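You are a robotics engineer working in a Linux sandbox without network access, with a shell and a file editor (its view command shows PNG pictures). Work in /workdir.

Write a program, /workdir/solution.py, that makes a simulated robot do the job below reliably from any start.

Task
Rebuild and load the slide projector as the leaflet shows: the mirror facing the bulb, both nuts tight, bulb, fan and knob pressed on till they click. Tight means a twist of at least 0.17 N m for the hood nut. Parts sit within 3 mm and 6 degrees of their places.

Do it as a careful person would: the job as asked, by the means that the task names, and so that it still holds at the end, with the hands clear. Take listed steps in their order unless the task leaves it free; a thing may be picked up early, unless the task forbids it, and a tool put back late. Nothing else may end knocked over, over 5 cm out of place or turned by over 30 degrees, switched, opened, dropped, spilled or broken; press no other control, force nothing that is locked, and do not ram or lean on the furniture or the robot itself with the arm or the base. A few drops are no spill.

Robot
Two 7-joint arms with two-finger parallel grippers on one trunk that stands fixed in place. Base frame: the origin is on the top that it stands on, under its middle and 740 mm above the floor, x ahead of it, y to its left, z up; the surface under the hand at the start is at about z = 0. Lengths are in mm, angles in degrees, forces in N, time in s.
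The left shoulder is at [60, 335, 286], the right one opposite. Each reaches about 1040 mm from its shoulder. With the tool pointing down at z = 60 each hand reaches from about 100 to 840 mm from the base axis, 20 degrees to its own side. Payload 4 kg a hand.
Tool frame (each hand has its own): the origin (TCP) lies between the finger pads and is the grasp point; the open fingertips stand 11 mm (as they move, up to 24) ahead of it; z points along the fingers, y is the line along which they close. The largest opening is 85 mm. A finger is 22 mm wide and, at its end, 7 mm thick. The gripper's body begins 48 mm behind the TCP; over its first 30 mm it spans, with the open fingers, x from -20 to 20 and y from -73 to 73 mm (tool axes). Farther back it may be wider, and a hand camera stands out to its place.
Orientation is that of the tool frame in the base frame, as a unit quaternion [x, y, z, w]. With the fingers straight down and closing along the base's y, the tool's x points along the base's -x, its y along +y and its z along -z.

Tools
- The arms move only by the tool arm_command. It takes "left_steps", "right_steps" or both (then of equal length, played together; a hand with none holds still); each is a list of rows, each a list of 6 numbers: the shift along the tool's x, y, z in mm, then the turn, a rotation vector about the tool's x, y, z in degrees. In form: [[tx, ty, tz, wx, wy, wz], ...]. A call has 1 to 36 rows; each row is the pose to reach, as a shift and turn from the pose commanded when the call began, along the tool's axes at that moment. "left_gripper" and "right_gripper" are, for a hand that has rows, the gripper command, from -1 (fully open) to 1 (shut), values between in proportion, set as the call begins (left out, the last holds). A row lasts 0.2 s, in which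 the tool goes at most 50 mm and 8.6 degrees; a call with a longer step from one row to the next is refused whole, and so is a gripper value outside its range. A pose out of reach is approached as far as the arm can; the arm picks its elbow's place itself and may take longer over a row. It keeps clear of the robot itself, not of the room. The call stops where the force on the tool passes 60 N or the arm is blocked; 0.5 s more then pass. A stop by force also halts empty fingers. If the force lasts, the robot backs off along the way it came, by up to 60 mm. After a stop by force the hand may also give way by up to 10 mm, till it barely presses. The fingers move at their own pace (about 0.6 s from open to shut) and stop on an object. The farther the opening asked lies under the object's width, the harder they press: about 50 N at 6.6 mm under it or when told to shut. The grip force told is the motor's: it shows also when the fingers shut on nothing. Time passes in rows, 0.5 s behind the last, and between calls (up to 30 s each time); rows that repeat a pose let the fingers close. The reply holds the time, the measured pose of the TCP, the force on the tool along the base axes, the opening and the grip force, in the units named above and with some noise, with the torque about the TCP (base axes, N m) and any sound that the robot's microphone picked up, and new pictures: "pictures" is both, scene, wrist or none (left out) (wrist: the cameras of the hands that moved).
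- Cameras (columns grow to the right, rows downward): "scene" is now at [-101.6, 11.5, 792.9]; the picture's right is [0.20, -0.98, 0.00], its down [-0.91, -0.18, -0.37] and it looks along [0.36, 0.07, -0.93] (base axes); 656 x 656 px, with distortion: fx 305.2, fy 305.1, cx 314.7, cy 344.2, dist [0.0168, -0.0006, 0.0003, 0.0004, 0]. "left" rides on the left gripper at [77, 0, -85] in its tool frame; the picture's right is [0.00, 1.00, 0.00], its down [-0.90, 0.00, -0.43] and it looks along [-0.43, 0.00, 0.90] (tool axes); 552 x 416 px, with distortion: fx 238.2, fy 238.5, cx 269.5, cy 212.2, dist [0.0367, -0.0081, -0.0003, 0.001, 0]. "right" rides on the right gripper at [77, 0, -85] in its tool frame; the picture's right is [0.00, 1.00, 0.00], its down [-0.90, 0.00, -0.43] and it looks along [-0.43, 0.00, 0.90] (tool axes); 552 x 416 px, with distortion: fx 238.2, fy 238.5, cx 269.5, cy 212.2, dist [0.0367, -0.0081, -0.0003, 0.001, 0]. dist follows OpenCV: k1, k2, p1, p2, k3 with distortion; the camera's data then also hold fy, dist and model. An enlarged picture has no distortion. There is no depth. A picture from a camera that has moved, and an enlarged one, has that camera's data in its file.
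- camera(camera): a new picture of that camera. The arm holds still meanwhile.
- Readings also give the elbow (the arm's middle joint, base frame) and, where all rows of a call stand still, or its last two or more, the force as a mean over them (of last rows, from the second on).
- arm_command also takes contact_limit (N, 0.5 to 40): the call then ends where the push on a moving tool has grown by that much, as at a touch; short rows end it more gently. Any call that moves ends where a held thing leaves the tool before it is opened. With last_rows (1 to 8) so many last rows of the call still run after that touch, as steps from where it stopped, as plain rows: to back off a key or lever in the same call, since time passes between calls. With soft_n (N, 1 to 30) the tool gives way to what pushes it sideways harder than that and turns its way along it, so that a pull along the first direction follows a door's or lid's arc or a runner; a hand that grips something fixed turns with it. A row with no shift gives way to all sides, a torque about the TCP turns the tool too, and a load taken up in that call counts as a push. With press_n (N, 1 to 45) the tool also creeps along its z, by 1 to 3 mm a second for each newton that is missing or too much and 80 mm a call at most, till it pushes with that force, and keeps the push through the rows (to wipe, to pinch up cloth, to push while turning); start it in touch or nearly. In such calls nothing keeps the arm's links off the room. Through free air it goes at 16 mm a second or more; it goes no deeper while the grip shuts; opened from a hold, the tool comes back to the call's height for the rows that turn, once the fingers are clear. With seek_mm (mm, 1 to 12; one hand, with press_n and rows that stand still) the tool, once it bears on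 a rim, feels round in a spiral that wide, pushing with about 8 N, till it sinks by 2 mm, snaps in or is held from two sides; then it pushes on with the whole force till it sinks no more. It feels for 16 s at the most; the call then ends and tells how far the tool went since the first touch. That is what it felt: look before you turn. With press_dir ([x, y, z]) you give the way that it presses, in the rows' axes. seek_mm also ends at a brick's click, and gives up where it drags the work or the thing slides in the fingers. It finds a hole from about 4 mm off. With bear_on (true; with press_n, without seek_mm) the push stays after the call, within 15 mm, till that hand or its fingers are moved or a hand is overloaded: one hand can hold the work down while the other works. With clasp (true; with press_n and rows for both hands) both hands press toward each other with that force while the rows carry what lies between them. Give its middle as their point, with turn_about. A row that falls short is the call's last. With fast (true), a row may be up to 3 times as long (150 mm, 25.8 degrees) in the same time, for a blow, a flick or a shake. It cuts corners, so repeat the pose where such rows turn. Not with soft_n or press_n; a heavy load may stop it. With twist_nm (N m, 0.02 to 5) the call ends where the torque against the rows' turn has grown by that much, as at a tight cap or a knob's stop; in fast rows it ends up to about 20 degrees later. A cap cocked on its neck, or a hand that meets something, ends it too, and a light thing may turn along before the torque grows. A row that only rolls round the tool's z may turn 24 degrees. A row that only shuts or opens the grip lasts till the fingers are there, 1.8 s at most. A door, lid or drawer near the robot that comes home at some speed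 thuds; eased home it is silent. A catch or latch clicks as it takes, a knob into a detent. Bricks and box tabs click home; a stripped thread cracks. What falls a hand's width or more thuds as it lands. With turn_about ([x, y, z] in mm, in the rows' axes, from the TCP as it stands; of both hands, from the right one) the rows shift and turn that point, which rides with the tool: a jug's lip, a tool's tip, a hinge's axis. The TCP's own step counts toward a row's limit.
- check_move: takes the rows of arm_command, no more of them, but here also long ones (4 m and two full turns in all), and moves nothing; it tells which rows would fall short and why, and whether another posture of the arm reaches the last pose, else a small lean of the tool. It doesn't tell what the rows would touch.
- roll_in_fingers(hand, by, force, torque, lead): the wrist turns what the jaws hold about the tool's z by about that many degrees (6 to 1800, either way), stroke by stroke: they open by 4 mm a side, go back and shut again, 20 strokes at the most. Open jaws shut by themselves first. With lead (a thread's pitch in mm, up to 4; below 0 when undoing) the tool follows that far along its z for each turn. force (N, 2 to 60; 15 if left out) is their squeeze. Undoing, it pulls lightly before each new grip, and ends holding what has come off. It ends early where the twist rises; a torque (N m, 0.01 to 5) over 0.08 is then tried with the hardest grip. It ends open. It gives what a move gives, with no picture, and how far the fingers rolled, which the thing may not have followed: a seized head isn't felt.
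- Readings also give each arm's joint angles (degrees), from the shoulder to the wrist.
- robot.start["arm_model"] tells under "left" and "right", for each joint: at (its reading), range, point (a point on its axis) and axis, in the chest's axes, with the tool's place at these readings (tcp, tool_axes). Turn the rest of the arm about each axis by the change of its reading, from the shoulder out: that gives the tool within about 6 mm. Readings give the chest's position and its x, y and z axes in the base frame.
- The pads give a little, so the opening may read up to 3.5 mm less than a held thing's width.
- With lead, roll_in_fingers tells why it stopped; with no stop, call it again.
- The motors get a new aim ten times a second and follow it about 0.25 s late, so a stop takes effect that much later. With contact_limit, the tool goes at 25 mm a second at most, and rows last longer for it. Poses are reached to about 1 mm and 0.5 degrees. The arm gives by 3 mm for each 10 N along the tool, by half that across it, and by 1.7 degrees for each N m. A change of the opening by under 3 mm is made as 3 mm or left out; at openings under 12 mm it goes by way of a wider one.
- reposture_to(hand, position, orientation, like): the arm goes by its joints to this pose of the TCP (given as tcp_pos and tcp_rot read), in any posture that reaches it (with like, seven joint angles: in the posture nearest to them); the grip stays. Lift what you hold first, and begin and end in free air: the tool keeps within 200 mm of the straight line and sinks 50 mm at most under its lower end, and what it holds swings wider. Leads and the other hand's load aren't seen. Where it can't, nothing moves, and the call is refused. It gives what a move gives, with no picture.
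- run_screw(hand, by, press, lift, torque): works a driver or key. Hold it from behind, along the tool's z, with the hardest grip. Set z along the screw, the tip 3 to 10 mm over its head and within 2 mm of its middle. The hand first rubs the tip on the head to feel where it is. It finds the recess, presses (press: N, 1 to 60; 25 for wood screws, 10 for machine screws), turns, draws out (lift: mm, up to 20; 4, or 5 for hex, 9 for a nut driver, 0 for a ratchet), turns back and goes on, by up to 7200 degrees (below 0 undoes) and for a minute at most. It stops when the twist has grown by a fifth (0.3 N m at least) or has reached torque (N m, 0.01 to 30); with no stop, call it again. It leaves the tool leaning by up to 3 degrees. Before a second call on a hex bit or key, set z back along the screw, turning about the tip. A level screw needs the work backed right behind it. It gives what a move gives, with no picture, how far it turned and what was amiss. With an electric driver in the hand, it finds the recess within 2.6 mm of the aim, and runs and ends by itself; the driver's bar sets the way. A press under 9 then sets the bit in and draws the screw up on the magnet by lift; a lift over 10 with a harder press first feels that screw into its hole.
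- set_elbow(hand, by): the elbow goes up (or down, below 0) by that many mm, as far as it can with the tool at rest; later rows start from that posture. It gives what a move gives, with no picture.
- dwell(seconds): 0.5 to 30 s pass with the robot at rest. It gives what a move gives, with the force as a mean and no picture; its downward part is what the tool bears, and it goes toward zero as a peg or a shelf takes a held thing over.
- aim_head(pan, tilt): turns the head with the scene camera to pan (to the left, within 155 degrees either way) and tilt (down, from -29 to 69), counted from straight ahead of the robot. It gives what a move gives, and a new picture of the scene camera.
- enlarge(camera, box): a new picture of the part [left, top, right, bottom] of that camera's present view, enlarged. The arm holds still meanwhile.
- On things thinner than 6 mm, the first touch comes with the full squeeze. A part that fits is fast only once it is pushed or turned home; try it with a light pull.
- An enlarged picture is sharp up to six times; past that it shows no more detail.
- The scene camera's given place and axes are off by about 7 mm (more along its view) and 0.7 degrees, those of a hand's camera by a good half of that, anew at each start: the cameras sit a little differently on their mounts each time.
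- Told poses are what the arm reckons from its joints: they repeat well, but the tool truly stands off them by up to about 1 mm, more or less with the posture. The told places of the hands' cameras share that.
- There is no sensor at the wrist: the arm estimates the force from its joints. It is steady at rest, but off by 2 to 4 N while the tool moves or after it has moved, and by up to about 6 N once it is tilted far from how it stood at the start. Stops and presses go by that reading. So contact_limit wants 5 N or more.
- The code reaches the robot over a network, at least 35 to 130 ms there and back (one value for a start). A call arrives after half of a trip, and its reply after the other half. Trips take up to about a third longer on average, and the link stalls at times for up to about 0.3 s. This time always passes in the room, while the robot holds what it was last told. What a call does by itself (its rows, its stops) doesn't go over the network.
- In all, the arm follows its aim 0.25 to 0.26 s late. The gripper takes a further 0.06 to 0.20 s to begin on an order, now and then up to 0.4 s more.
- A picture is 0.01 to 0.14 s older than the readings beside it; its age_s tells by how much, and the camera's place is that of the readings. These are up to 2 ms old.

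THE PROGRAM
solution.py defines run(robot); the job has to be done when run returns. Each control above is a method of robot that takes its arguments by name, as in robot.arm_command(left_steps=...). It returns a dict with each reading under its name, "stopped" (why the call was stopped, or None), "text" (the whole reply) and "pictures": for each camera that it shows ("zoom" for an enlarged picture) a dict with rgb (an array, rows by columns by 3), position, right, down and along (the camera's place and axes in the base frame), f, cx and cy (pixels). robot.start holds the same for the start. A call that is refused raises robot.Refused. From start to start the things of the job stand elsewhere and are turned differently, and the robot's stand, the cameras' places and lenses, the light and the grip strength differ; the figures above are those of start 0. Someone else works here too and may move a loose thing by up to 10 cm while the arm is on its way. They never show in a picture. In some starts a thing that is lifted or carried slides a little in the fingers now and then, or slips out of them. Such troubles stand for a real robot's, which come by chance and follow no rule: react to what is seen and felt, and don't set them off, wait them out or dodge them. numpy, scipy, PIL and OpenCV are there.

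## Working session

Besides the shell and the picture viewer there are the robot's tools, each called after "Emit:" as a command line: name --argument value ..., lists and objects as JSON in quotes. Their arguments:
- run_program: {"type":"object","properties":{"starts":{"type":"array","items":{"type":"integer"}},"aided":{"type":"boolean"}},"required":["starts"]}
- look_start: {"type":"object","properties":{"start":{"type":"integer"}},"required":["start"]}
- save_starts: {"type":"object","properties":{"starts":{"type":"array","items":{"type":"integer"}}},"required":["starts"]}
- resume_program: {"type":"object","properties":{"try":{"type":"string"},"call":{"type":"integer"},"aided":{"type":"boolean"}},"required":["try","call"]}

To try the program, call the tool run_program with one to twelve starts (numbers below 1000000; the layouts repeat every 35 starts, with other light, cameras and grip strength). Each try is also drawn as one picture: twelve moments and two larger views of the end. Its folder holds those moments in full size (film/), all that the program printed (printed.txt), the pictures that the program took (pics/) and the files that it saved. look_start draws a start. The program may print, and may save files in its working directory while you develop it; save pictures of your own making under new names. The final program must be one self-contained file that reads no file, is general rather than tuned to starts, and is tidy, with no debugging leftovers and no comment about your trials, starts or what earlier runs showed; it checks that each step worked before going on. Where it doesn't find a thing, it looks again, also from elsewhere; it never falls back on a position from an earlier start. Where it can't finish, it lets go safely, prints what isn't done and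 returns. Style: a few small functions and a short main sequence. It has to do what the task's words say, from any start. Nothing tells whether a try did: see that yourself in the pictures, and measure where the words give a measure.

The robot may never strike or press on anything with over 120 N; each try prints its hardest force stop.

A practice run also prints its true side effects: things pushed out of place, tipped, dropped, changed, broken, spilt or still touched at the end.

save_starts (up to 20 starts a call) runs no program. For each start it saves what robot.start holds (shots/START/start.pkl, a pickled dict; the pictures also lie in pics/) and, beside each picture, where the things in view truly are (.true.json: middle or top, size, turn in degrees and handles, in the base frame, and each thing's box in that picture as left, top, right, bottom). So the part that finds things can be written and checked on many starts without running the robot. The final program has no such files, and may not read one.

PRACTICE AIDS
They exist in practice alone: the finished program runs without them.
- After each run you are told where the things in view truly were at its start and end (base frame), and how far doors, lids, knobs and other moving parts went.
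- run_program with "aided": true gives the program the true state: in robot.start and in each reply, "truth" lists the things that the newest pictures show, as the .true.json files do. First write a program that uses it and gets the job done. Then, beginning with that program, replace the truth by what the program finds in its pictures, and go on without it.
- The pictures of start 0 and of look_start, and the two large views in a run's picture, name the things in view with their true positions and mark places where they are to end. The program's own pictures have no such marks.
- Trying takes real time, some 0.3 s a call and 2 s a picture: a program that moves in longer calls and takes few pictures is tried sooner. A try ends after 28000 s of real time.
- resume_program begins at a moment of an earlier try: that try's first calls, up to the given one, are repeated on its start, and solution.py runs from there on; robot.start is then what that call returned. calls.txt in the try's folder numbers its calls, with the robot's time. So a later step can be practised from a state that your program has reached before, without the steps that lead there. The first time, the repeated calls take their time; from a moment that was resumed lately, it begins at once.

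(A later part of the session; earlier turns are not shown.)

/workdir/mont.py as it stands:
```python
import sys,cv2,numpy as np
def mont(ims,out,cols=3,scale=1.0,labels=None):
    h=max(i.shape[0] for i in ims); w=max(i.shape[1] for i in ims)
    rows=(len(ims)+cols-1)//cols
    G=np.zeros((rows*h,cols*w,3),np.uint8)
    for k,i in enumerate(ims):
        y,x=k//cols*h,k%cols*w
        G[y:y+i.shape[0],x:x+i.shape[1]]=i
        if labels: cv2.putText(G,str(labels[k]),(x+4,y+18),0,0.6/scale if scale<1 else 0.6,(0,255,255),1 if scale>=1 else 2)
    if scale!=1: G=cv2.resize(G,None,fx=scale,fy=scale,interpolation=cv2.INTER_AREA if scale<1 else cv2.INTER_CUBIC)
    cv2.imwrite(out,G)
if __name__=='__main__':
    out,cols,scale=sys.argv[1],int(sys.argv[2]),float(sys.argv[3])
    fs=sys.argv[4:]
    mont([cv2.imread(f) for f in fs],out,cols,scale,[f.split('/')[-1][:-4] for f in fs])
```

```bash
cd /workdir; cat src/d_things.py src/e_arms.py
```

```text
# ---------------------------------------------------------------- the things

class Thing:
    """Something on the table. It lies loose or rides on a base: another thing or a hand."""

    def __init__(self, name, shape, rests=(np.eye(4),), spins=(np.eye(4),), grips=(), edges=None, yaws=(0, 360), lean=.05):
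        self.name, self.shape, self.rests, self.spins, self.grips = name, shape, rests, spins, grips
        self.edges, self.yaws, self.lean = edges or shape, yaws, lean
        self.base = self.local = None

    @property
    def pose(self):
        return self.local if self.base is None else self.base.pose @ self.local

    def put(self, pose, base=None):
        self.base, self.local = base, pose if base is None or pose is None else inv(base.pose) @ pose

    def rides(self, other):
        return self is other or self.base is other or isinstance(self.base, Thing) and self.base.rides(other)


class Grip:
    """A way to hold a part: the tool's pose in the part's frame, with the fingertips depth past a point."""

    def __init__(self, point, width, depth, yaw=0, tilt=0, cost=0, drop=0, roll=0):
        self.tool = shift(*point) @ turn(x=roll) @ down(yaw, tilt) @ shift(z=depth - fingertip(width))
        self.width, self.cost, self.drop = width, cost, drop
        self.wide, self.loose = width + 13, max(width + 7, 12.5)

    def holds(self, opening):
        return max(self.width - 4.5, 1) < opening < self.width + 2


def grips(point, width, depth, yaws=(0,), tilts=(0, 12, -12, 25, -25, 40, -40), cost=0, drop=0):
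    return [Grip(point, width, depth - 7 * abs(np.sin(np.radians(tilt))), yaw, tilt, cost + abs(tilt) / 8, drop)
            for yaw in yaws for tilt in tilts]


class Seat:
    """Where a part belongs on its base. It goes in by depth, against the direction out, with a push of up to force."""

    def __init__(self, base, point, depth, out=(0, 0, 1), force=12, clicks=False, screws=0):
        self.base, self.local, self.depth, self.out = base, shift(*point), depth, np.array(out)
        self.force, self.clicks, self.screws = force, clicks, screws

    def pose(self, gap=0):
        return self.base.pose @ shift(*self.out * gap) @ self.local

    def gap(self, pose):
        """How far a part at pose is from being all the way in."""
        return (inv(self.pose()) @ pose)[:3, 3] @ self.out


ROUND = [turn(z=a) for a in range(0, 360, 15)]
EITHER_WAY = [np.eye(4), turn(z=180)]


def bulb_grip(lean):
    """Across the glass, with the fingers at an angle to the bulb's axis and just off the table when it lies."""
    sine, cosine = abs(np.sin(np.radians(lean))), abs(np.cos(np.radians(lean)))
    return Grip((0, 0, 30), 18, (8 - 11 * cosine) / sine, 0, lean, min(abs(lean) - 45, 40) / 10)


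def slide(colour):
    return Thing(f'{colour} slide', SLIDES[colour], (), spins=EITHER_WAY,
                 grips=grips((0, 0, 18), 50, 7) + grips((0, 0, 21), 3, 1.5, (90,), cost=2))


def optic(name, shape, spins=EITHER_WAY):
    return Thing(name, shape, (), spins=spins, grips=grips((0, 0, 17), 6, 5, (90, -90)) + grips((0, 0, 19), 6, 1.5, (90, -90), cost=1)
                 + grips((0, 0, 16), 46, 7, (0, 180), cost=1))


class Table:
    """All that is known of the things on the table."""

    def __init__(self):
        self.trunk = Thing('trunk', TRUNK)
        self.trunk.put(np.eye(4))
        self.mat = None
        self.body = Thing('body', BASE + FITTINGS, edges=FITTINGS)
        self.leaflet = Thing('leaflet', LEAFLET, yaws=(-30, 30), lean=3)
        self.slide_rack, self.optic_rack = Thing('slide rack', SLIDE_RACK), Thing('optics rack', OPTIC_RACK)
        self.fixtures = [Thing('cradle', CRADLE), Thing('stand', STAND, yaws=(0, 1))]
        self.fan = Thing('fan', FAN, spins=ROUND[::3], yaws=(0, 45), grips=grips((0, 0, 26), 16, 8))
        self.bulb = Thing('bulb', BULB, [shift(z=9) @ turn(y=90) @ shift(z=-23)], ROUND,
                          [bulb_grip(lean * way) for lean in (45, 55, 65, 75, 82, 90, 100, 115) for way in (1, -1)]
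                          + [Grip((0, 0, 23), 46, 3, cost=7, roll=way * 90) for way in (1, -1)])
        self.optics = [optic('mirror', MIRROR, EITHER_WAY[:1]), optic('rear condenser', CONDENSER),
                       optic('heat filter', FILTER), optic('front condenser', CONDENSER)]
        self.hood = Thing('hood', HOOD, grips=grips((0, 0, 73), 24, 8, (0, 180)))
        self.nuts = [Thing(f'{which} nut', NUT, spins=ROUND, yaws=(0, 1), grips=grips((0, 0, 10), 24.5, 5.5)) for which in ('rear', 'front')]
        self.knob = Thing('knob', KNOB, spins=ROUND, yaws=(0, 1), grips=grips((0, 0, 12), 28, 8))
        self.lens = Thing('lens', LENS, [shift(z=22.9) @ turn(y=-4.7)], grips=grips((23, 0, 0), 46.9, 10, (0, 180)))
        self.magazine = Thing('magazine', MAGAZINE, spins=EITHER_WAY, grips=grips((0, 0, 22), 57.1, 4, drop=5))
        self.slides = [slide(colour) for colour in SLIDES]
        self.loose = [self.body, self.leaflet, self.hood, self.slide_rack, self.optic_rack, self.magazine,
                      *self.fixtures, self.fan, self.lens, self.bulb, *self.nuts, self.knob]
        self.racks = {self.slide_rack: (self.slides, SLIDE_RACK_SLOTS, 31), self.optic_rack: (self.optics, OPTIC_RACK_SLOTS, 29)}
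        body = self.body
        self.seats = {
            self.fan: Seat(body, (*FAN_SHAFT, 44), 11, clicks=True), self.bulb: Seat(body, (*SOCKET, 40), 8, clicks=True),
            **{plate: Seat(body, (x, AXIS, 63), 20) for plate, x in zip(self.optics, OPTIC_SLOTS)},
            self.hood: Seat(body, (-53.5, AXIS, 40), 16),
            **{nut: Seat(body, (*stud, 108), 7, screws=6) for nut, stud in zip(self.nuts, STUDS)},
            self.knob: Seat(body, (*KNOB_SHAFT, 44), 11, clicks=True),
            self.lens: Seat(body, (100.2, AXIS, 65), 44, out=(1, 0, 0), force=8),
            self.magazine: Seat(body, (*FRAME, 40), 8, force=6),
            **{slide: Seat(self.magazine, (x, 0, 29), 22) for slide, x in zip(self.slides, SLIDE_SLOTS)}}

    def known(self, but=()):
        return [thing for thing in (self.trunk, *self.loose, *self.optics, *self.slides)
                if thing.local is not None and not any(thing.rides(other) for other in but)]

    def expect(self, pictures, but):
        """Let the pictures expect the mat and all known things but some."""
        shapes = [self.mat] + [thing.shape.moved(thing.pose) for thing in self.known(but)]
        for picture in pictures:
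            picture.expect(shapes)

    def relief(self, but):
        return Relief(union(thing.shape.moved(thing.pose) for thing in self.known(but)))

    def measure_mat(self, pictures):
        ground = grid((-200, -900), (900, 900), 10)
        blue = vote(ground, pictures, lambda picture, row, column: picture.fits[1, row, column]) > .6
        xs, ys = ground[blue.sum(1) > 25, 0, 0], ground[0, blue.sum(0) > 15, 1]
        self.low, self.high = np.array([xs[0], ys[0]]), np.array([xs[-1], ys[-1]]) + 10
        self.mat = union(patch(25, 25, 'mat').moved(shift(*corner + [25, 25, -1]))
                         for corner in grid(self.low - 10, self.high - 20, 50).reshape(-1, 3))

    def stops(self, part, relief):
        """Poses for a part on the roomiest spots of the mat."""
        spots = grid((150, -500), (560, 501), 20).reshape(-1, 3)
        room = cv2.distanceTransform(np.uint8(relief.heights[0] == 0), cv2.DIST_L2, 3)[relief.cells(spots)]
        room[(spots[:, :2] < self.low + 60).any(1) | (spots[:, :2] > self.high - 60).any(1)] = 0
        poses = np.array([shift(*spot) for spot in spots])[room > norm(part.shape.corners[:, :2], axis=1).max() + 15]
        rating = room[room > norm(part.shape.corners[:, :2], axis=1).max() + 15].clip(0, 90) - abs(poses[:, 1, 3]) / 10
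        return [pose @ turn(z=yaw) @ rest for pose in distinct(poses, rating, np.zeros(3), 90, 10) for rest in part.rests
                for yaw in range(0, 360 if len(part.spins) < 3 or abs(rest[2, 2]) < .9 else 1, 30)]

    def figure(self, thing):
        """The shape that a thing shows together with what rides on it."""
        if thing in self.racks and thing.local is None:
            plates, slots, height = self.racks[thing]
            return union([thing.shape] + [plates[0].shape.painted('any').moved(shift(x, 0, height)) for x in slots])
        return union([thing.shape] + [other.shape.moved(inv(thing.pose) @ other.pose)
                                      for other in self.known() if other is not thing and other.rides(thing)])

    def find(self, thing, pictures, low, high):
        """The merit and the pose of the best match for a thing that lies on the table between low and high."""
        self.expect(pictures, [thing])
        shape, relief, matches = self.figure(thing), self.relief([thing]), [(0, None)]
        for rest in thing.rests:
            corners = apply(rest, shape.corners)
            middle, size = corners.mean(0), np.ptp(corners[:, :2], axis=0)
            step = np.clip(size.min() / 5, 4, 20)
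            spots = grid(low, high, step, middle[2]).reshape(-1, 3)
            spots = spots[relief.under(spots, 3) == 0]
            spots = spots[vote(spots, pictures, lambda picture, row, column: 1 - picture.explained(row, column)) > .25]
            angle = np.degrees(step / size.max())
            yaws = np.arange(*(thing.yaws if abs(rest[2, 2]) > .9 else (0, 360)), 2 * angle)
            seeds = np.array([turn(z=yaw) @ shift(*-middle) @ rest for yaw in yaws])[None].repeat(len(spots), 0)
            seeds[..., :3, 3] += spots[:, None]
            if len(spots):
                poses = list(search(shape, seeds.reshape(-1, 4, 4), pictures, [step / 2, step / 2, 0, 0, 0, angle]))
                poses += [poses[0] @ inv(rest) @ turn(z=180) @ rest] * int(np.ptp(yaws) > 180)
                spread, reaches = [step, step, .3, .05, thing.lean, 6], np.geomspace(1.3 * step, 1.5, 6)
                matches += [judge(shape, pose, pictures, spread, reaches) for pose in poses]
        return max(matches, key=lambda match: match[0])

    def sort_plates(self, rack, pictures):
        """Tell by their colours which plate stands in which slot of a rack."""
        plates, slots, height = self.racks[rack]
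        places = rack.pose @ np.array([shift(x, 0, height) for x in slots])
        self.expect(pictures, plates)
        rims = [patch(plate.shape.corners[:, 0].max() - .5, 20, plate.shape.paints[0]).moved(shift(z=plate.shape.corners[:, 2].max()))
                for plate in plates]
        rating = [likeness(rim, places, pictures, 40) for rim in rims]
        for plate, slot in zip(plates, linear_sum_assignment(rating, maximize=True)[1]):
            plate.put(places[slot], rack)

    def take_stock(self, pictures, things):
        """Find these things on the table, the clearest first. Gives those that are still missing."""
        matches = {}
        for thing in things:
            matches[thing] = self.find(thing, pictures, self.low, self.high)
            if np.ptp(thing.shape.corners, axis=0).max() > 100:
                self.accept(thing, matches.pop(thing), pictures)
        while matches:
            thing = max(matches, key=lambda thing: matches[thing][0])
            if self.accept(thing, matches.pop(thing), pictures):
                for other, (_, pose) in matches.items():
                    if pose is not None and norm(pose[:3, 3] - thing.pose[:3, 3]) < 60:
                        matches[other] = self.find(other, pictures, self.low, self.high)
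        return [thing for thing in things if thing.local is None]

    def accept(self, thing, match, pictures):
        merit, pose = match
        log('match', thing.name, merit, pose)  #dev
        if merit > .75:
            fresh = thing.local is None
            thing.put(pose)
            if fresh and thing in self.racks:
                self.sort_plates(thing, pictures)
        return merit > .75


def judge(shape, pose, pictures, spread, reaches):
    """Fit a shape's edges from pose on, by steps along the base's axes. Gives the match's merit and its pose."""
    def stepped(x):
        return at(pose[:3, 3] + x[:3], turn(*x[3:]) @ pose)

    x, _, share = align(shape, pictures, lambda x, picture: picture.view @ stepped(x), spread, reaches)
    poses = stepped(x)[None]
    return share + likeness(shape, poses, pictures, 600, True)[0] - spill(shape, poses, pictures)[0] / 2, poses[0]


# ---------------------------------------------------------------- the arms

HOVER, DETOUR = 100, 4
SEARCH = ((0, 0), (0, 0), (1.8, 0), (-1.8, 0), (0, 1.6), (0, -1.6), (3.6, 0), (-3.6, 0),
          (1.8, 1.6), (-1.8, 1.6), (1.8, -1.6), (-1.8, -1.6))


class Arm:
    """One arm, with its gripper and its camera."""

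    def __init__(self, robot, name, side):
        self.robot, self.name, self.side, self.eye, self.mat = robot, name, side, CAMERA, 0
        self.rest = at([300, 600 * side, 400], down(180 + 48 * side))
        self.clicks = 0
        self.read(robot.start)

    def read(self, reply):
        position, rotation, self.force, self.opening, self.angles = (
            np.array(reply[f'{self.name}_{key}']) for key in ('tcp_pos', 'tcp_rot', 'force', 'opening', 'joint angles'))
        self.pose, self.reply = shift(*position), reply
        self.clicks += any(line.startswith('heard') and ('snap' in line or 'click' in line) for line in reply['text'].splitlines())
        self.pose[:3, :3] = Rotation.from_quat(rotation).as_matrix()

    def call(self, control, **arguments):
        self.read(getattr(self.robot, control)(hand=self.name, **arguments))

    def reposture(self, pose):
        self.call('reposture_to', position=pose[:3, 3].tolist(), orientation=Rotation.from_matrix(pose[:3, :3]).as_quat().tolist(),
                  like=np.clip(joints(self.side, pose), -170, 170).tolist())

    def rows(self, rows, opening=None, **options):
        """Play rows. Gives the reason if they were stopped."""
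        if opening is not None:
            options[f'{self.name}_gripper'] = float(np.clip(1 - opening / 42.5, -1, 1))
        self.read(self.robot.arm_command(**{f'{self.name}_steps': np.array(rows).tolist()}, **options))
        if 'left the tool' in str(self.reply['stopped']):
            raise Trouble('it slipped out of the fingers')
        return self.reply['stopped']

    def move(self, *poses, step=45, **options):
        """Go through poses on straight lines. Gives the reason if the arm stopped on the way."""
        path = [self.pose]
        for pose in poses:
            start, way = path[-1], untwist(inv(path[-1]) @ pose)
            count = int(max(norm(way[:3]) / step, norm(way[3:]) / 8)) + 1
            path += [start @ twist(way * (i + 1) / count) for i in range(count)]
        for i in range(1, len(path), 35):
            rows = [untwist(inv(self.pose) @ pose) for pose in path[i:i + 35]]
            if self.rows(rows + rows[-1:], **options):
                return self.reply['stopped']
            if self.off(path[i:i + 35][-1]) > 8:
                return 'it fell short'

    def off(self, pose):
        """How far the tool is from pose, in mm or degrees."""
        return abs(untwist(inv(pose) @ self.pose)).max()

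    def reach(self, *poses, **options):
        """Like move, where nothing should be in the way."""
        reason = self.move(*poses, **options)
        if reason:
            raise Trouble(f'the {self.name} arm did not get there: {reason}')

    def feel(self, pose, force, step=2):
        """Go toward pose in one call, till the push has grown by force. Tells whether it did."""
        return self.move(pose, step=max(step, norm(pose[:3, 3] - self.pose[:3, 3]) / 34), contact_limit=force)

    def grip(self, opening):
        self.rows([np.zeros(6)] * 3, opening)

    def swing(self, goal, relief, load, **options):
        """Rise till the hand and its load are clear of all on the way, swing over to goal and come down."""
        start, end = joints(self.side, self.pose), joints(self.side, goal)
        sag = UPPER_ARM * (np.cos(np.radians(start[1])) - np.cos(np.radians(self.angles[1])))
        if sag > 50:
            self.call('set_elbow', by=float(sag - 10))
        start[6] += 360 * round((self.angles[6] - start[6]) / 360)
        steps = np.linspace(start, end, 2 * int(abs(end - start).max() / 4) + 3)
        path = [self.pose, *(tool_pose(self.side, q) for q in steps[1:-1]), goal]
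        points = np.vstack([hand_points(int(max(self.opening, options.get('opening', 0)))), *load])
        heights = maximum_filter1d([T[2, 3] + 15 - relief.clearance(apply(T, points), 15) for T in path], 5)
        heights = np.maximum(heights, np.linspace(self.pose[2, 3], goal[2, 3], len(path)))
        heights = np.minimum(np.maximum.accumulate(heights), np.maximum.accumulate(heights[::-1])[::-1])
        self.reach(*[at([*T[:2, 3], z], T) for T, z in zip(path, heights)][::2], goal, **options)

    def enlarge(self, box):
        return Picture(self.robot.enlarge(camera=self.name, box=[int(side) for side in box])['pictures']['zoom'], self)

    def look(self, points):
        """An enlarged picture that shows these points."""
        seen = apply(inv(self.pose @ self.eye), points)
        pixels = seen[:, :2] / np.maximum(seen[:, 2:], 1) * 238 + [270, 212]
        size = np.array([552, 416])
        half = size / 2 * np.clip((np.ptp(pixels, axis=0) / size).max() + .08, .25, .8)
        middle = np.clip((pixels.min(0) + pixels.max(0)) / 2, half, size - half)
        return self.enlarge([*(middle - half), *(middle + half)])

    def strain(self, tool, opening, relief, rise=130):
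        """How awkward it is to lower the hand to this pose; infinite where it can't be done."""
        if abs(tool[2, 1]) > .22 or tool[2, 2] > -.35:
            return np.inf
        q, own = joints(self.side, tool), shoulder(self.side)[:2]
        spans = [norm(wrist(self.side, shift(z=z) @ tool)) for z in (0, rise / 2, rise)]
        hand = np.linspace(*apply(tool, [[0, 0, -HAND], [0, 0, -90]])[:, :2], 10)
        links = np.r_[np.linspace(own, hand[0], 30), hand]
        room = min(norm(links - MAST, axis=1).min() - 85, norm(links - own * [1, -1], axis=1).min() - 135,
                   norm(hand - own, axis=1).min() - 120)
        if min(spans) < 252 or max(spans) > 727 or q[5] > 114 or abs(q[6]) > 166 or room < -25:
            return np.inf
        points = apply(tool, hand_points(int(opening)))
        if joints(self.side, shift(z=max(rise / 2, 40 - relief.clearance(points, 15))) @ tool)[5] > 115:
            return np.inf
        tight = sum(relief.clearance(points, margin) < 0 for margin in relief.MARGINS)
        return ((0, .5, 1.5, 4, 8, np.inf)[tight] + max(abs(q[6]) - 100, 0) / 15 + abs(q[6]) / 200 + max(60 - room, 0) / 15 + max(-room, 0) / 2
                + max(20 - q[5], 0) / 3 + max(280 - min(spans), 0) / 30 + max(max(spans) - 670, 0) / 30)
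```

```bash
cd /workdir; cat src/f_job.py src/z_dev.py
```

```text
# ---------------------------------------------------------------- looking, taking and placing

class Bench:
    """The two arms at work on the table."""

    def __init__(self, robot):
        self.arms, self.table = (Arm(robot, 'left', 1), Arm(robot, 'right', -1)), Table()

    def go(self, arm, goal, **options):
        """Swing one arm to goal, with the other one out of its way."""
        relief = self.table.relief(self.arms)
        for other in self.arms:
            if other is not arm and other.off(other.rest) > 20:
                other.swing(other.rest, relief, [])
        load = [apply(thing.local, np.r_[thing.shape.corners, thing.shape.scatter(600)[0]])
                for thing in self.table.known() if thing.base is arm]
        arm.swing(goal, relief, load, **options)

    def survey(self):
        """Pictures of the whole table from both hands."""
        pictures = []
        for arm in self.arms:
            own = []
            for x, y, yaw in ((380, 450, 90), (380, 30, 90), (330, 200, 0)):
                tool = down(180 + yaw * arm.side, 9)
                self.go(arm, at([x, y * arm.side, 500] - apply(tool, CAMERA[:3, 3]), tool), opening=85)
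                own += [arm.enlarge([left, 0, left + 331, 250]) for left in (0, 221)]
            arm.mat = mat_tone(own)
            pictures += own
        return pictures

    def view(self, arm, point, distance, turned, tilts):
        """A reachable pose from which the camera sees point above the fingers, or None."""
        way = point - shoulder(arm.side)
        relief = self.table.relief(self.arms)
        for tilt in tilts:
            tool = down(np.degrees(np.arctan2(way[1], way[0])) + 180 + turned, tilt)
            tool = at(point - apply(tool @ CAMERA, [0, -.34 * distance, .94 * distance]), tool)
            if tool[0, 3] < 500 and arm.strain(tool, 85, relief, 0) < np.inf:
                return tool

    def look_round(self, point, distance, count=3):
        """Pictures of what lies round a point, from sides that differ as much as may be."""
        choices = {arm: [self.view(arm, point, distance, turned, [tilt]) for tilt in (-25, -10, 10, 25, 40) for turned in range(-120, 121, 30)]
                   for arm in self.arms}
        choices = {arm: [tool for tool in tools if tool is not None] for arm, tools in choices.items()}
        arm = max(choices, key=lambda arm: len(choices[arm]) + 5 * (arm.off(arm.rest) > 20))
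        pictures, seen = [], [np.array([0, 0, -2])]
        for _ in range(min(count, len(choices[arm]))):
            tool = max(choices[arm], key=lambda tool: min(norm(tool[:3, 2] - way) for way in seen) - arm.off(tool) / 2000)
            self.go(arm, tool, opening=85)
            pictures.append(arm.enlarge([104, 0, 435, 250]))
            seen.append(tool[:3, 2])
        return pictures

    def calibrate(self, arm):
        """Find how the camera sits on its hand, from views all round the projector's body."""
        body, pictures = self.table.body, []
        for turned, distance, tilts in ((-100, 400, (10, -10, 25)), (-100, 250, (-10, 10, 25)), (0, 330, (25, 10, -10)),
                                        (0, 250, (0, 15, -15)), (100, 250, (10, -10, 25)), (100, 400, (-10, 10, 25))):
            tool = self.view(arm, apply(body.pose, [0, 0, 50]), distance, turned, tilts)
            if tool is not None:
                self.go(arm, tool)
                pictures.append(arm.enlarge([104, 0, 435, 250]))
        share, arm.eye, pose = max((fit_camera(body.pose @ flip, pictures) for flip in EITHER_WAY), key=lambda fit: fit[0])
        log('calibrate', arm.name, len(pictures), share, untwist(inv(CAMERA) @ arm.eye), pose)  #dev
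        if share < .4 or len(pictures) < 3:
            raise Trouble('the projector is not clearly seen')
        body.put(pose)

    def get_ready(self):
        """Calibrate the cameras and find all things."""
        table = self.table
        for arm in self.arms:
            arm.reposture(arm.rest)
        pictures = self.survey()
        table.measure_mat(pictures)
        table.body.put(table.find(table.body, pictures, table.low, table.high)[1])
        for arm in self.arms[::-1]:
            self.calibrate(arm)
        missing = table.take_stock(pictures, table.loose[1:])
        if missing:
            raise Trouble('not found: ' + ', '.join(thing.name for thing in missing))

    def strains(self, part, pose, relief, taking):
        """For each arm, grip and spin, the strain of taking the part from pose or of leaving it there."""
        return np.array([[[arm.strain(pose @ spin @ grip.tool, grip.wide, relief) + grip.cost if taking else
                           arm.strain(shift(z=grip.drop) @ pose @ spin @ grip.tool, grip.loose, relief)
                           for spin in part.spins] for grip in part.grips] for arm in self.arms])

    def plan(self, part, goal):
        """The easiest first leg of a part's way: the arm, the grip, the part's spin in it, and its pose at the end."""
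        relief = self.table.relief([part])
        first, last = self.strains(part, part.pose, relief, True), self.strains(part, goal, relief, False)
        ways = [((first.min(2) + last.min(2)).min(), goal, last)]
        if ways[0][0] > DETOUR + 4:
            for stop in self.table.stops(part, relief):
                there = self.strains(part, stop, relief, True)
                ways.append((DETOUR + (first.min(2) + there.min(2)).min() + (there.min(2) + last.min(2)).min(), stop, there))
        cost, end, last = min(ways, key=lambda way: way[0])
        arm, grip = np.unravel_index((first.min(2) + last.min(2)).argmin(), first.shape[:2])
        log('plan', part.name, cost, self.arms[arm].name, grip, end is not goal)  #dev
        if cost == np.inf:
            raise Trouble(f'the {part.name} is out of reach')
        return (self.arms[arm], part.grips[grip], part.spins[first[arm, grip].argmin()],
                end @ part.spins[last[arm, grip].argmin()], end is goal)

    def refit(self, thing, picture, spread, reaches):
        """Correct the pose of a thing by a picture. Gives the match's merit."""
        self.table.expect([picture], [thing])
        shape = self.table.figure(thing)
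        merit, pose = judge(shape, thing.pose, [picture], spread, reaches)
        log('refit', thing.name, merit, pose[:3, 3] - thing.pose[:3, 3], untwist(pose @ inv(thing.pose))[3:], picture=picture, shape=shape, pose=pose)  #dev
        thing.put(pose, thing.base)
        return merit

    def pin(self, thing, picture, pose, spread, reaches):
        """Correct the level pose of the body or the magazine by a close picture."""
        picture.expect([other.shape.moved(other.pose) for other in self.table.known() if other is not thing])
        x, covariance, share = align(thing.edges, [picture], lambda x, picture: picture.view @ pose @ twist([*x[:3], 0, 0, x[3]]), spread, reaches)
        thing.put(pose @ twist([*x[:3], 0, 0, x[3]]), thing.base)
        log('pin', thing.name, share, x, np.sqrt(np.diag(covariance)), picture=picture, shape=thing.edges, pose=thing.pose)  #dev
        return share

    def pin_base(self, base, picture):
        body = self.table.body
        self.pin(body, picture, at([*body.pose[:2, 3], 0], body.pose), [1.5, 1.5, .6, .4], (3, 2, 1.5, 1, .8))
        if base is not body:
            self.pin(base, picture, self.table.seats[base].pose(), [.8, .8, .3, .4], (1.5, 1, .7))

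    def take(self, part, goal):
        """Pick up a part on its way to goal. Gives the arm, the grip, the pose to leave it in and whether that is the goal."""
        arm, grip, spin, end, direct = self.plan(part, goal)
        self.go(arm, part.pose @ spin @ grip.tool @ shift(z=-HOVER), opening=grip.wide)
        root = part.base or part
        picture = arm.look(apply(root.pose, self.table.figure(root).corners))
        if self.refit(root, picture, [4, 4, .5, .1, .1, 6], (6, 4, 3, 2, 1.5, 1)) < .6:
            raise Trouble(f'the {root.name} is not where it was')
        if part is self.table.hood:
            self.table.expect([picture], [])
            ways = np.array([part.pose @ flip for flip in EITHER_WAY])
            rating = likeness(HOOD_HOLES, ways, [picture], 100)
            log('holes', rating)  #dev
            if rating[1] > rating[0]:
                part.put(ways[1])
                return self.take(part, goal)
        tool = part.pose @ spin @ grip.tool
        self.go(arm, shift(z=25) @ tool)
        if arm.feel(tool, 8, 5):
            raise Trouble(f'the fingers met something beside the {part.name}')
        arm.grip(0)
        if not grip.holds(arm.opening):
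            raise Trouble(f'the {part.name} is not in the fingers')
        held = inv(arm.pose) @ part.pose @ spin
        part.base, part.local = arm, shift(y=-(held @ grip.tool)[1, 3]) @ held
        arm.reach(shift(z=30) @ arm.pose, step=10)
        return arm, grip, end, direct

    def sight(self, arm, grip, part, base=None):
        """See how the part sits in the fingers, where it may have slid down or turned, and where base stands."""
        if not grip.holds(arm.opening):
            raise Trouble('it slipped out of the fingers')
        picture = arm.enlarge([117, 105, 422, 335])
        self.table.expect([picture], [part])
        pads, fits = arm.pose @ shift(z=fingertip(grip.width) - 5), []
        for slid, turned in itertools.product((0, 2.5, 5, 8), (0, 6, -6)):
            held = turn(y=turned) @ inv(pads) @ shift(z=-slid) @ part.pose
            x, _, share = align(part.edges, [picture], lambda x, picture: picture.view @ pads @ twist(x) @ held,
                                [1.5, .5, 1.5, 1, 3, 1], (2, 1.5, 1, .7))
            change = untwist(twist(x) @ held @ inv(part.pose) @ pads)
            fits.append((share - .015 * norm(change[:3]) - .005 * norm(change[3:]), pads @ twist(x) @ held, share, change))
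        best = max(fits, key=lambda fit: fit[0])
        part.put(best[1], arm)
        log('held', part.name, best[2], best[3], fits[0][2], picture=picture, shape=part.edges, pose=part.pose)  #dev
        truth(part, arm)  #dev
        if base:
            self.pin_base(base, picture)

    def insert(self, arm, grip, part, spin):
        """Bring the held part to its seat by sight and lead it in, feeling round where it lands on a rim."""
        seat = self.table.seats[part]

        def tool(gap, offset=(0, 0)):
            pose = seat.pose(gap) @ spin @ inv(part.local)
            across = np.cross(pose[:3, 1], seat.pose()[:3, :3] @ seat.out)
            return shift(*across * offset[0] + pose[:3, 1] * offset[1]) @ pose

        self.go(arm, shift(z=35) @ tool(seat.depth + 4))
        self.sight(arm, grip, part, seat.base)
        for i, offset in enumerate(SEARCH):
            if i < 2:
                arm.reach(shift(z=10) @ tool(seat.depth + 4), step=5, contact_limit=8)
                self.sight(arm, grip, part, seat.base)
            arm.reach(tool(seat.depth + 4, offset), step=5, contact_limit=8)
            arm.feel(tool(grip.drop - 2 if grip.drop else -seat.force, offset), seat.force)
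            gap = seat.gap(part.pose)
            log('gap', offset, gap, (inv(seat.pose()) @ part.pose)[:3, 3])  #dev
            if gap < seat.depth - min(4, seat.depth / 3):
                return gap
            arm.reach(tool(seat.depth + 4, offset), step=5)
        raise Trouble(f'the {part.name} does not go in')

    def lay_down(self, arm, grip, part, pose):
        self.go(arm, shift(z=30) @ pose @ inv(part.local))
        self.sight(arm, grip, part)
        arm.feel(shift(z=-8) @ pose @ inv(part.local), 6, 3)
        self.let_go(arm, grip, part, None, pose)

    def let_go(self, arm, grip, part, base, pose):
        arm.grip(grip.loose)
        part.put(pose, base)
        arm.reach(shift(z=30) @ arm.pose, step=8)

    def easiest(self, part, ways):
        """The arm and the pose of its tool for the least awkward of these grips on a part."""
        relief = self.table.relief([part])
        options = [(arm.strain(part.pose @ grip.tool, grip.wide, relief) + (arm.off(arm.rest) < 20), arm, part.pose @ grip.tool)
                   for arm in self.arms for grip in ways]
        strain, arm, tool = min(options, key=lambda option: option[0])
        if strain == np.inf:
            raise Trouble(f'the {part.name} is out of reach')
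        return arm, tool

    def press(self, part):
        """Push a part home with shut fingers, harder each time till it clicks or is there."""
        seat = self.table.seats[part]
        if seat.out[2]:
            thumbs = grips((0, 0, part.shape.corners[:, 2].max()), 0, -.5, range(0, 360, 30), [0])
        else:
            thumbs = grips((part.shape.corners[:, 0].max() + 11, 0, 0), 0, 5, (0, 180), [0])
        arm, tool = self.easiest(part, thumbs)
        out, clicks = seat.pose()[:3, :3] @ seat.out, arm.clicks
        start = shift(*out * min(seat.depth + 4, 20)) @ tool
        self.go(arm, shift(z=30) @ start, opening=0)
        arm.reach(start, step=6, contact_limit=8)
        for force, step in ((16, 2), (30, 2), (40, 5)) if seat.out[2] else ((6, 2),):
            arm.feel(shift(*out * -force) @ tool, force, step)
            gap = (arm.pose - tool)[:3, 3] @ out
            log('press', force, gap, arm.clicks - clicks)  #dev
            if arm.clicks > clicks or gap < 1.5 and not seat.clicks:
                break
        arm.reach(start, shift(z=15) @ start, step=10)
        return arm, arm.clicks > clicks

    def tighten(self, nut):
        """Run a nut down its stud till it is tight."""
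        arm, tool = self.easiest(nut, grips((0, 0, 10), 24.5, 5.5, range(0, 360, 15), [0]))
        self.go(arm, shift(z=30) @ tool, opening=34)
        arm.reach(tool, step=5, contact_limit=8)
        for _ in range(4):
            arm.call('roll_in_fingers', by=1800, force=15, torque=.24, lead=1)
            if 'twist' in arm.reply['text'] or arm.opening < 20:
                break
        nut.put(shift(z=-self.table.seats[nut].screws) @ nut.pose, nut.base)
        arm.reach(shift(z=30) @ arm.pose, step=8)
        return arm

    def inspect(self, arm, part):
        """See how far the part is from being all the way in."""
        seat = self.table.seats[part]
        self.go(arm, shift(z=40) @ arm.pose)
        picture = arm.enlarge([117, 80, 422, 310])
        self.pin_base(seat.base, picture)
        self.table.expect([picture], [part])
        out = seat.pose()[:3, :3] @ seat.out
        fits = [judge(part.shape, shift(*out * gap) @ part.pose, [picture], .5 + 1.5 * abs(np.r_[out, 0, 0, 0]), (2, 1.5, 1, .7))
                for gap in (0, 3, 6, 9, 13)]
        merit, pose = max(fits, key=lambda fit: fit[0] - .01 * (fit[1] - part.pose)[:3, 3] @ out)
        log('inspect', part.name, merit, (pose - part.pose)[:3, 3] @ out, np.array([fit[0] for fit in fits]), picture=picture, shape=part.shape, pose=pose)  #dev
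        truth(part, arm)  #dev
        return merit, (pose - part.pose)[:3, 3] @ out

    def install(self, part):
        seat = self.table.seats[part]
        while True:
            arm, grip, end, direct = self.take(part, seat.pose())
            if direct:
                break
            self.lay_down(arm, grip, part, end)
        spin, clicks = inv(seat.pose()) @ end, arm.clicks
        spin = min(part.spins, key=lambda other: norm(other[:3, :3] - spin[:3, :3]))
        gap = self.insert(arm, grip, part, spin)
        self.let_go(arm, grip, part, seat.base, seat.pose())
        if seat.screws:
            arm = self.tighten(part)
        elif arm.clicks == clicks if seat.clicks else gap > grip.drop + 2.5:
            arm, _ = self.press(part)
        merit, gap = self.inspect(arm, part)
        if gap > 2 and not seat.screws:
            arm, _ = self.press(part)
            self.inspect(arm, part)


def fit_camera(pose, pictures):
    """The share of edges found, the camera's pose on its hand and the body's pose that explain pictures of the body."""
    eye = CAMERA
    for shape, reaches in ((BASE + FITTINGS, (20, 14, 10, 7, 5, 3)), (FITTINGS, (3, 2, 1.5, 1.2, 1.2))):
        x, _, share = align(shape, pictures, lambda x, picture: inv(picture.tool @ eye @ twist(x[:6])) @ pose @ twist([*x[6:9], 0, 0, x[9]]),
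                            [3, 3, 10, .5, .5, .5, 10, 10, 1, 3], reaches)
        eye, pose = eye @ twist(x[:6]), pose @ twist([*x[6:9], 0, 0, x[9]])
    return share, eye, pose


# ---------------------------------------------------------------- dev harness
import pickle, time, traceback, os, re
np.set_printoptions(suppress=True, precision=2, linewidth=200)
_LOG = open('log.txt', 'w')
_N = {'calls': 0, 'pics': 0}


def _fmt(a):
    if isinstance(a, np.ndarray) and a.shape == (4, 4): return str(untwist(a).round(1))
    if isinstance(a, (float, np.floating)): return f'{a:.2f}'
    return str(a)


def log(*a, picture=None, shape=None, pose=None):
    tag = ''
    if picture is not None:
        _N['pics'] += 1
        os.makedirs('dbg', exist_ok=True)
        name = f"dbg/{_N['pics']:03d}_{a[0]}_{str(a[1]).replace(' ', '_')}.jpg"
        im = cv2.resize(picture.raw[..., ::-1], None, fx=1.5, fy=1.5, interpolation=cv2.INTER_CUBIC)
        if shape is not None:
            pts, _ = outline(picture, shape, picture.view @ pose)
            for q in (picture.pixels(apply(picture.view @ pose, pts)) + .5) * 1.5 - .5:
                cv2.circle(im, (int(q[0] * 16), int(q[1] * 16)), 12, (255, 0, 255), -1, cv2.LINE_AA, 4)
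            pickle.dump(dict(data=picture.data, tool=picture.tool, eye=picture.arm.eye, mat=picture.arm.mat, opening=picture.opening, pose=pose, state=_state(_N['bench'])), open(name[:-4] + '.pkl', 'wb'))
        cv2.imwrite(name, im)
        tag = f"[{_N['pics']}]"
    print(*map(_fmt, a), tag, file=_LOG, flush=True)


_init = Picture.__init__
def _init2(self, data, arm):
    _init(self, data, arm); self.raw = data['rgb']; self.data = data; self.opening = arm.opening
Picture.__init__ = _init2


class Spy:
    def __init__(self, robot, calls=0):
        self.robot, self.start, self.Refused = robot, robot.start, robot.Refused
        _N['calls'] = calls

    def __getattr__(self, name):
        def call(**k):
            _N['calls'] += 1
            r = getattr(self.robot, name)(**k)
            if r.get('truth'): _N['truth'] = r['truth']
            if name != 'enlarge':
                h = k.get('hand') or ('left' if 'left_steps' in k else 'right')
                opts = {a: b for a, b in k.items() if not a.endswith('steps') and a not in ('hand', 'position', 'orientation', 'like')}
                rows = k.get(h + '_steps')
                extra = [l for l in r['text'].split('\n') if not re.match(r'(t|left_[\w ]+|right_[\w ]+|chest \w+|head pan, tilt):', l) and 'joints allow' not in l]
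                print(f"   #{_N['calls']} t={r.get('t')} {name} {h} {len(rows) if rows else ''} {np.round(rows[-1], 1) if rows else ''} {opts or ''} -> {r.get(h + '_tcp_pos')} F{r.get(h + '_force')} o{r.get(h + '_opening')} q{np.round(r.get(h + '_joint angles', [])).astype(int)} {extra or ''}", file=_LOG, flush=True)
            return r
        return call


_NAMES = {'rear condenser': 'condenser', 'front condenser': 'condenser', 'rear nut': 'nut', 'front nut': 'nut', 'heat filter': 'filter', 'lens': 'projection', 'hood': 'lamp hood', 'bulb': 'projector bulb', 'magazine': 'slide magazine'}
def truth(part, arm):
    key = _NAMES.get(part.name, part.name.replace(' slide', ' photo'))
    mid = apply(part.pose, (part.shape.corners.min(0) + part.shape.corners.max(0)) / 2)
    c = [t for t in _N.get('truth') or [] if key in t['name']]
    if c:
        t = min(c, key=lambda t: norm(mid - t['centre']))
        log('truth', 'err(tool)', (t['centre'] - mid) @ arm.pose[:3, :3], 'tilt', t.get('tilt'), 'mine', np.degrees(np.arccos(np.clip(part.pose[2, 2], -1, 1))))


def _things(table):
    return [*table.loose, *table.optics, *table.slides]


def _state(bench):
    t = bench.table
    return dict(things={x.name: (getattr(x.base, 'name', None), x.local) for x in _things(t)}, low=getattr(t, 'low', None), high=getattr(t, 'high', None),
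                arms={a.name: (a.eye, a.mat, a.pose) for a in bench.arms}, calls=_N['calls'])


def checkpoint(bench, label):
    pickle.dump(_state(bench), open(f'state_{label}.pkl', 'wb'))
    log('==== checkpoint', label, 'call', _N['calls'], 'cpu', time.process_time())


def restore(bench, state):
    t = bench.table
    by = {x.name: x for x in (*_things(t), *bench.arms)}
    for name, (base, local) in state['things'].items():
        by[name].base, by[name].local = by.get(base), local
    for a in bench.arms:
        a.eye, a.mat = state['arms'][a.name][:2]
    t.low, t.high = state['low'], state['high']
    t.mat = union(patch(25, 25, 'mat').moved(shift(*corner + [25, 25, -1])) for corner in grid(t.low - 10, t.high - 20, 50).reshape(-1, 3))
    _N['calls'] = state['calls']
```

```bash
cd /workdir; cat x1.py x3.py devv.py ed.py t12.py; cat sm lg dm; ls runs
```

```text
RESUME = None
def run(robot):
    bench = _N['bench'] = Bench(Spy(robot)); t = bench.table
    try:
        if RESUME:
            restore(bench, pickle.load(open(RESUME, 'rb')))
        else:
            bench.get_ready()
            checkpoint(bench, 'ready')
    except Exception:
        log(traceback.format_exc()); return
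    for part in t.seats:
        if part.rides(t.body): continue
        try:
            bench.install(part)
        except Exception:
            log(traceback.format_exc())
            checkpoint(bench, 'fail_' + part.name.replace(' ', '_'))
            for arm in bench.arms:
                if arm.off(arm.rest) > 20:
                    if part.base is arm and arm.opening > 1: return
                    part.put(None)
                    arm.move(shift(z=80) @ arm.pose, opening=85)
                    log('after', part.name, picture=arm.enlarge([0, 0, 552, 416]))
                    log('alltruth', [(x['name'], x['centre'], x.get('tilt')) for x in _N.get('truth') or []])
            if part in (t.magazine, t.hood): return
        checkpoint(bench, part.name.replace(' ', '_'))
START = int(os.getcwd().rstrip('/').split('start')[-1]) if 'start' in os.getcwd() else -1

def seek_insert(self, arm, grip, part, spin):
    seat = self.table.seats[part]
    def tool(gap, offset=(0, 0)):
        pose = seat.pose(gap) @ spin @ inv(part.local)
        across = np.cross(pose[:3, 1], seat.pose()[:3, :3] @ seat.out)
        return shift(*across * offset[0] + pose[:3, 1] * offset[1]) @ pose
    self.go(arm, shift(z=35) @ tool(seat.depth + 4))
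    self.sight(arm, grip, part, seat.base)
    offsets = [(2.8, 0), (0, 2.2), (-1.2, -1.2), (0, 0), (0, 0)] if part.name not in ('yellow slide','green slide','red slide','orange slide','front condenser') else [(0,0),(0,0)]
    for i, offset in enumerate(offsets):
        arm.reach(shift(z=10) @ tool(seat.depth + 4), step=5, contact_limit=8)
        self.sight(arm, grip, part, seat.base)
        arm.reach(tool(seat.depth + 4, offset), step=5, contact_limit=8)
        clicks = arm.clicks
        arm.feel(tool(-6, offset), 6)
        gap0 = seat.gap(part.pose); t0 = arm.reply['t']
        if gap0 > 2.5:
            way = (seat.pose()[:3, :3] @ -seat.out) @ arm.pose[:3, :3]
            arm.rows([np.zeros(6)] * 2, press_n=11, seek_mm=4, press_dir=way.tolist())
        gap = seat.gap(part.pose)
        log('seek', part.name, offset, gap0, gap, (inv(seat.pose()) @ part.pose)[:3, 3], arm.reply['t'] - t0, arm.force, str(arm.reply['stopped'])[:150])
        log('gap', offset, gap)
        if (offset == (0, 0) or arm.clicks > clicks) and gap < seat.depth - 3:
            return gap
        arm.reach(shift(*seat.pose()[:3, :3] @ seat.out * (seat.depth + 4 - gap)) @ arm.pose, step=5)
    raise Trouble(f'the {part.name} does not go in')

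def keep(label, pictures, **more):
    pickle.dump(dict(pics=[(p.data, p.tool, p.arm.name, p.opening) for p in pictures], state=_state(_N['bench']), truth=_N.get('truth'), **more), open(f'drop_{label}.pkl', 'wb'))
    for p in pictures: log('look', label, picture=p)

def run(robot):
    bench = _N['bench'] = Bench(Spy(robot)); t = bench.table
    rnd = np.random.default_rng(START)
    bench.get_ready(); checkpoint(bench, 'ready')
    keep('mirror0', bench.look_round(t.optics[0].pose[:3, 3], 220), before=t.optics[0].pose)
    if START < 35:
        Bench.insert = seek_insert
        if START in (0, 8):
            arm = bench.arms[0] if t.magazine.pose[1, 3] > 0 else bench.arms[1]
            ps = []
            for turned, tilt in ((-90, 30), (0, 30), (90, 30), (45, 0), (-45, -20)):
                tool = bench.view(arm, t.magazine.pose[:3, 3] + [0, 0, 20], 190, turned, [tilt])
                if tool is not None:
                    bench.go(arm, tool); ps.append(arm.look(apply(t.magazine.pose, MAGAZINE.corners)))
            keep('magazine0', ps, before=t.magazine.pose)
        for part in t.seats:
            try:
                bench.install(part)
            except Exception:
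                log(traceback.format_exc())
                for arm in bench.arms:
                    if arm.off(arm.rest) > 20:
                        if part.base is arm and arm.opening > 1: return
                        part.put(None)
                        arm.move(shift(z=80) @ arm.pose, opening=85)
                if part in (t.magazine, t.hood): return
            checkpoint(bench, part.name.replace(' ', '_'))
        return
    order = [*t.optics, t.fan, t.bulb, t.nuts[0], t.knob, t.lens, *t.slides[:4], t.magazine, t.hood]
    for part in order:
        try:
            seat = t.seats[part] if part not in t.slides else Seat(t.body, (-36, -56, 69), 22)
            arm, grip, end, direct = bench.take(part, seat.pose())
            goal = shift(z=55) @ end @ inv(part.local)
            reach = arm.reach
            def cut(*poses, **o):
                k = rnd.integers(1, 4) if rnd.random() < .5 else rnd.integers(1, len(poses) + 1)
                if k > 1: reach(*poses[:k - 1])
                before.append(part.pose)
                arm.move(*poses[max(k - 1, 0):k + 2], opening=min(grip.width + 25, 85))
            before = []
            arm.reach = cut
            try: bench.go(arm, goal)
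            finally: del arm.reach
            part.put(None)
            point = np.r_[apply(before[0], part.shape.corners.mean(0))[:2], 20]
            pictures = bench.look_round(point, 330)
            keep(part.name.replace(' ', '_'), pictures, before=before[0], stop=arm.pose)
            key = _NAMES.get(part.name, part.name.replace(' slide', ' photo'))
            log('dropped', part.name, before[0][:3, 3], [(x['centre'], x.get('tilt'), x.get('yaw')) for x in _N.get('truth') or [] if key in x['name']])
        except Exception:
            log(traceback.format_exc())
            part.put(None)
            for arm in bench.arms:
                if arm.off(arm.rest) > 20: arm.move(shift(z=60) @ arm.pose, opening=85)
import pickle,sys,time,glob
sys.path.insert(0,'/workdir')
np=__import__('numpy'); np.set_printoptions(suppress=True,precision=2,linewidth=200)
for f in sorted(glob.glob('/workdir/src/[a-e]_*.py')): exec(compile(open(f).read(),f,'exec'))
from mont import mont
CAMERA = shift(77, 0, -85) @ turn(y=-25.55) @ turn(z=90)
class FakeArm:
    def __init__(s,h): s.hand=h; s.eye=CAMERA.copy(); s.opening=85
def load(s):
    V,tr=pickle.load(open(f'/workdir/runs/01{0 if s<2 else 1}_start{s}/views.pkl','rb'))
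    arms={h:FakeArm(h) for h in ('left','right')}; P=[]; truth={}
    for v in V:
        for t in v[5] or []: truth[(t['name'],tuple(t['centre']))]=t
        if v[1]=='scene': continue
        A=arms[v[1]]; A.pose=v[2]; p=Picture(v[4],A); p.name=v[0]; p.raw=v[4]; P.append(p)
    for A in arms.values(): A.mat=mat_tone([p for p in P if p.arm is A and p.name=='survey'])
    for t in tr['start']: truth[(t['name'],tuple(t['centre']))]=t
    return arms,P,list(truth.values())
def draw(p,items,scale=1):
    im=cv2.resize(p.raw['rgb'][...,::-1],None,fx=scale,fy=scale,interpolation=cv2.INTER_CUBIC)
    for shape,T in items:
        if T is None: continue
        pts,_=outline(p,shape,p.view@T)
        for q in (p.pixels(apply(p.view@T,pts))+.5)*scale-.5: cv2.circle(im,(int(q[0]*16),int(q[1]*16)),8,(0,255,0),-1,cv2.LINE_AA,4)
    return im
def dbg(f):
    d=pickle.load(open(f,'rb')); A=FakeArm('x'); A.eye,A.mat,A.opening,A.pose=d['eye'],d['mat'],d['opening'],d['tool']
    p=Picture(d['data'],A); p.raw=d['data']; W=Table(); st=d['state']
    by={x.name:x for x in (*W.loose,*W.optics,*W.slides)}
    for h,v in st['arms'].items(): by[h]=FakeArm(h); by[h].pose=v[2]
    for n,(b,l) in st['things'].items(): by[n].base,by[n].local=by.get(b),l
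    W.low,W.high=st['low'],st['high']; W.mat=union(patch(25, 25, 'mat').moved(shift(*corner + [25, 25, -1])) for corner in grid(W.low - 10, W.high - 20, 50).reshape(-1, 3))
    return p,W,d['pose'],by
def world(st):
    W=Table(); by={x.name:x for x in (*W.loose,*W.optics,*W.slides)}
    for h,v in st['arms'].items(): by[h]=FakeArm(h); by[h].eye,by[h].mat,by[h].pose=v
    for n,(b,l) in st['things'].items(): by[n].base,by[n].local=by.get(b),l
    W.low,W.high=st['low'],st['high']; W.mat=union(patch(25, 25, 'mat').moved(shift(*corner + [25, 25, -1])) for corner in grid(W.low - 10, W.high - 20, 50).reshape(-1, 3))
    return W,by
def drop(f):
    d=pickle.load(open(f,'rb')); W,by=world(d['state']); P=[]
    for data,tool,h,op in d['pics']:
        A=by[h]; A.pose,A.opening=tool,op; p=Picture(data,A); p.raw=data; P.append(p)
    return P,W,by,d
def sub(f,*pairs):
    f='/workdir/src/'+f if not f.startswith(('/','x','t')) else f
    s=open(f).read()
    for a,b in zip(pairs[::2],pairs[1::2]):
        assert a in s,(f,a)
        s=s.replace(a,b)
    open(f,'w').write(s)
from devv import *
exec(open('src/f_job.py').read())
def log(*a,**k):
    if a[0]=='plan': R.append(f'{a[1][:6]}:{a[2]:.1f}{a[3][0]}{a[4]}'+'*'*a[5])
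class Rob: start={f'{h}_{k}':v for h in('left','right') for k,v in dict(tcp_pos=[0,0,0],tcp_rot=[0,0,0,1],force=[0,0,0],opening=85).items()}|{'text':'','left_joint angles':[0]*7,'right_joint angles':[0]*7}
def layout(s):
    b=Bench(Rob); t=b.table; by={x.name:x for x in (*t.loose,*t.optics,*t.slides)}
    for n,(ba,l) in pickle.load(open(f'tmp/layout{s}.pkl','rb')).items(): by[n].base,by[n].local=by.get(ba),l
    t.low,t.high=np.array([-50,-620]),np.array([640,640])
    if s==3: t.nuts[0].put(shift(591.6,-157.7))
    return b,t
def steps(t):
    body=t.body
    return [(p,s.base,s.local) for p,s in t.seats.items()]
if __name__=='__main__':
  for s in map(int,sys.argv[1:]):
    b,t=layout(s); R=[]
    for part,base,seat in steps(t):
        try:
            for _ in range(3):
                *_,end,done=b.plan(part,base.pose@seat)
                if done: break
                part.put(end)
        except Trouble: pass
        part.put(base.pose@seat,base)
    print(s,*R,round(time.process_time()))
#!/usr/bin/env python3
# sm RUN_startK.. : one line per part
import sys,re,glob
for pat in sys.argv[1:]:
  for d in sorted(glob.glob(f'/workdir/runs/{pat}*'),key=lambda s:int(s.split('start')[1])):
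    out=[];cur=''
    for l in open(d+'/log.txt'):
        w=l.split()
        if not w: continue
        if w[0]=='plan': cur+=' '+w[1][:4]+':'+w[-3][0]+w[-2]+('*' if w[-1]=='True' else '')
        elif w[0]=='gap' and w[1][0]=='(': cur+=' g'+re.search(r'\) (\S+)',l)[1][:-1]
        elif w[0]=='press': cur+=f' p{w[1]}:{w[2][:-1]}'+'!'*int(w[3])
        elif w[0]=='inspect': m=re.search(r'(-?\d+\.\d\d) (-?\d+\.\d)',l); cur+=f' i{m[1]}/{m[2]}'
        elif 'roll_in_fingers' in l and l.startswith('   #'): cur+=' R'+re.search(r'rolled: (\S+?)\.',l)[1]
        elif 'Trouble:' in l or 'Error' in l or 'Refused' in l or w[0]=='trouble': cur+=' <<'+l.split('Trouble:')[-1].strip()[:70]+'>>'
        elif w[0]=='====': cur+=f' #{w[4]}|'
    print(d.split('/')[-1],cur)
#!/bin/bash
# lg RUN_startK [from-regex] [v]   (v: with calls)
f=/workdir/runs/$1/log.txt
if [ -n "$3" ]; then sed -n "/${2:-.}/,\$p" $f | sed -e 's/arm_command //; s/the force on the tool changed by as much as was asked; the commanded pose now lies on the row.s line, as far along as the tool got/TOUCH/; s/\([0-9]\.[0-9][0-9]\)[0-9]*/\1/g; s/  */ /g' | cut -c1-${W:-330}
else sed -n "/${2:-.}/,\$p" $f | grep -v '^   #' | grep -v '^    \|^  File\|^Traceback\|^ $' | sed 's/  */ /g' | cut -c1-200; fi
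#!/bin/bash
# dm RUN_startK cols scale n1 n2 ... : montage of debug overlays into tmp/m.jpg
D=/workdir/runs/$1/dbg; c=$2; s=$3; shift 3
python3 /workdir/mont.py /workdir/tmp/m.jpg $c $s $(for n in "$@"; do ls $D/$(printf %03d $n)_*.jpg; done)
002_start1
003_start0
004_start4
005_start4
006_start4
007_start4
008_start4
009_start4
010_start0
010_start1
011_start10
011_start11
011_start2
011_start3
011_start4
011_start5
011_start6
011_start7
011_start8
011_start9
012_start0
012_start2
012_start4
013_start2
013_start4
013_start5
014_start2
015_start2
015_start4
015_start5
016_start2
016_start5
016_start7
017_start2
018_start2
019_start2
020_start0
020_start1
020_start3
020_start4
020_start6
020_start7
020_start8
020_start9
021_start0
021_start37
021_start38
021_start40
021_start45
021_start46
021_start6
021_start7
021_start8
021_start9
```

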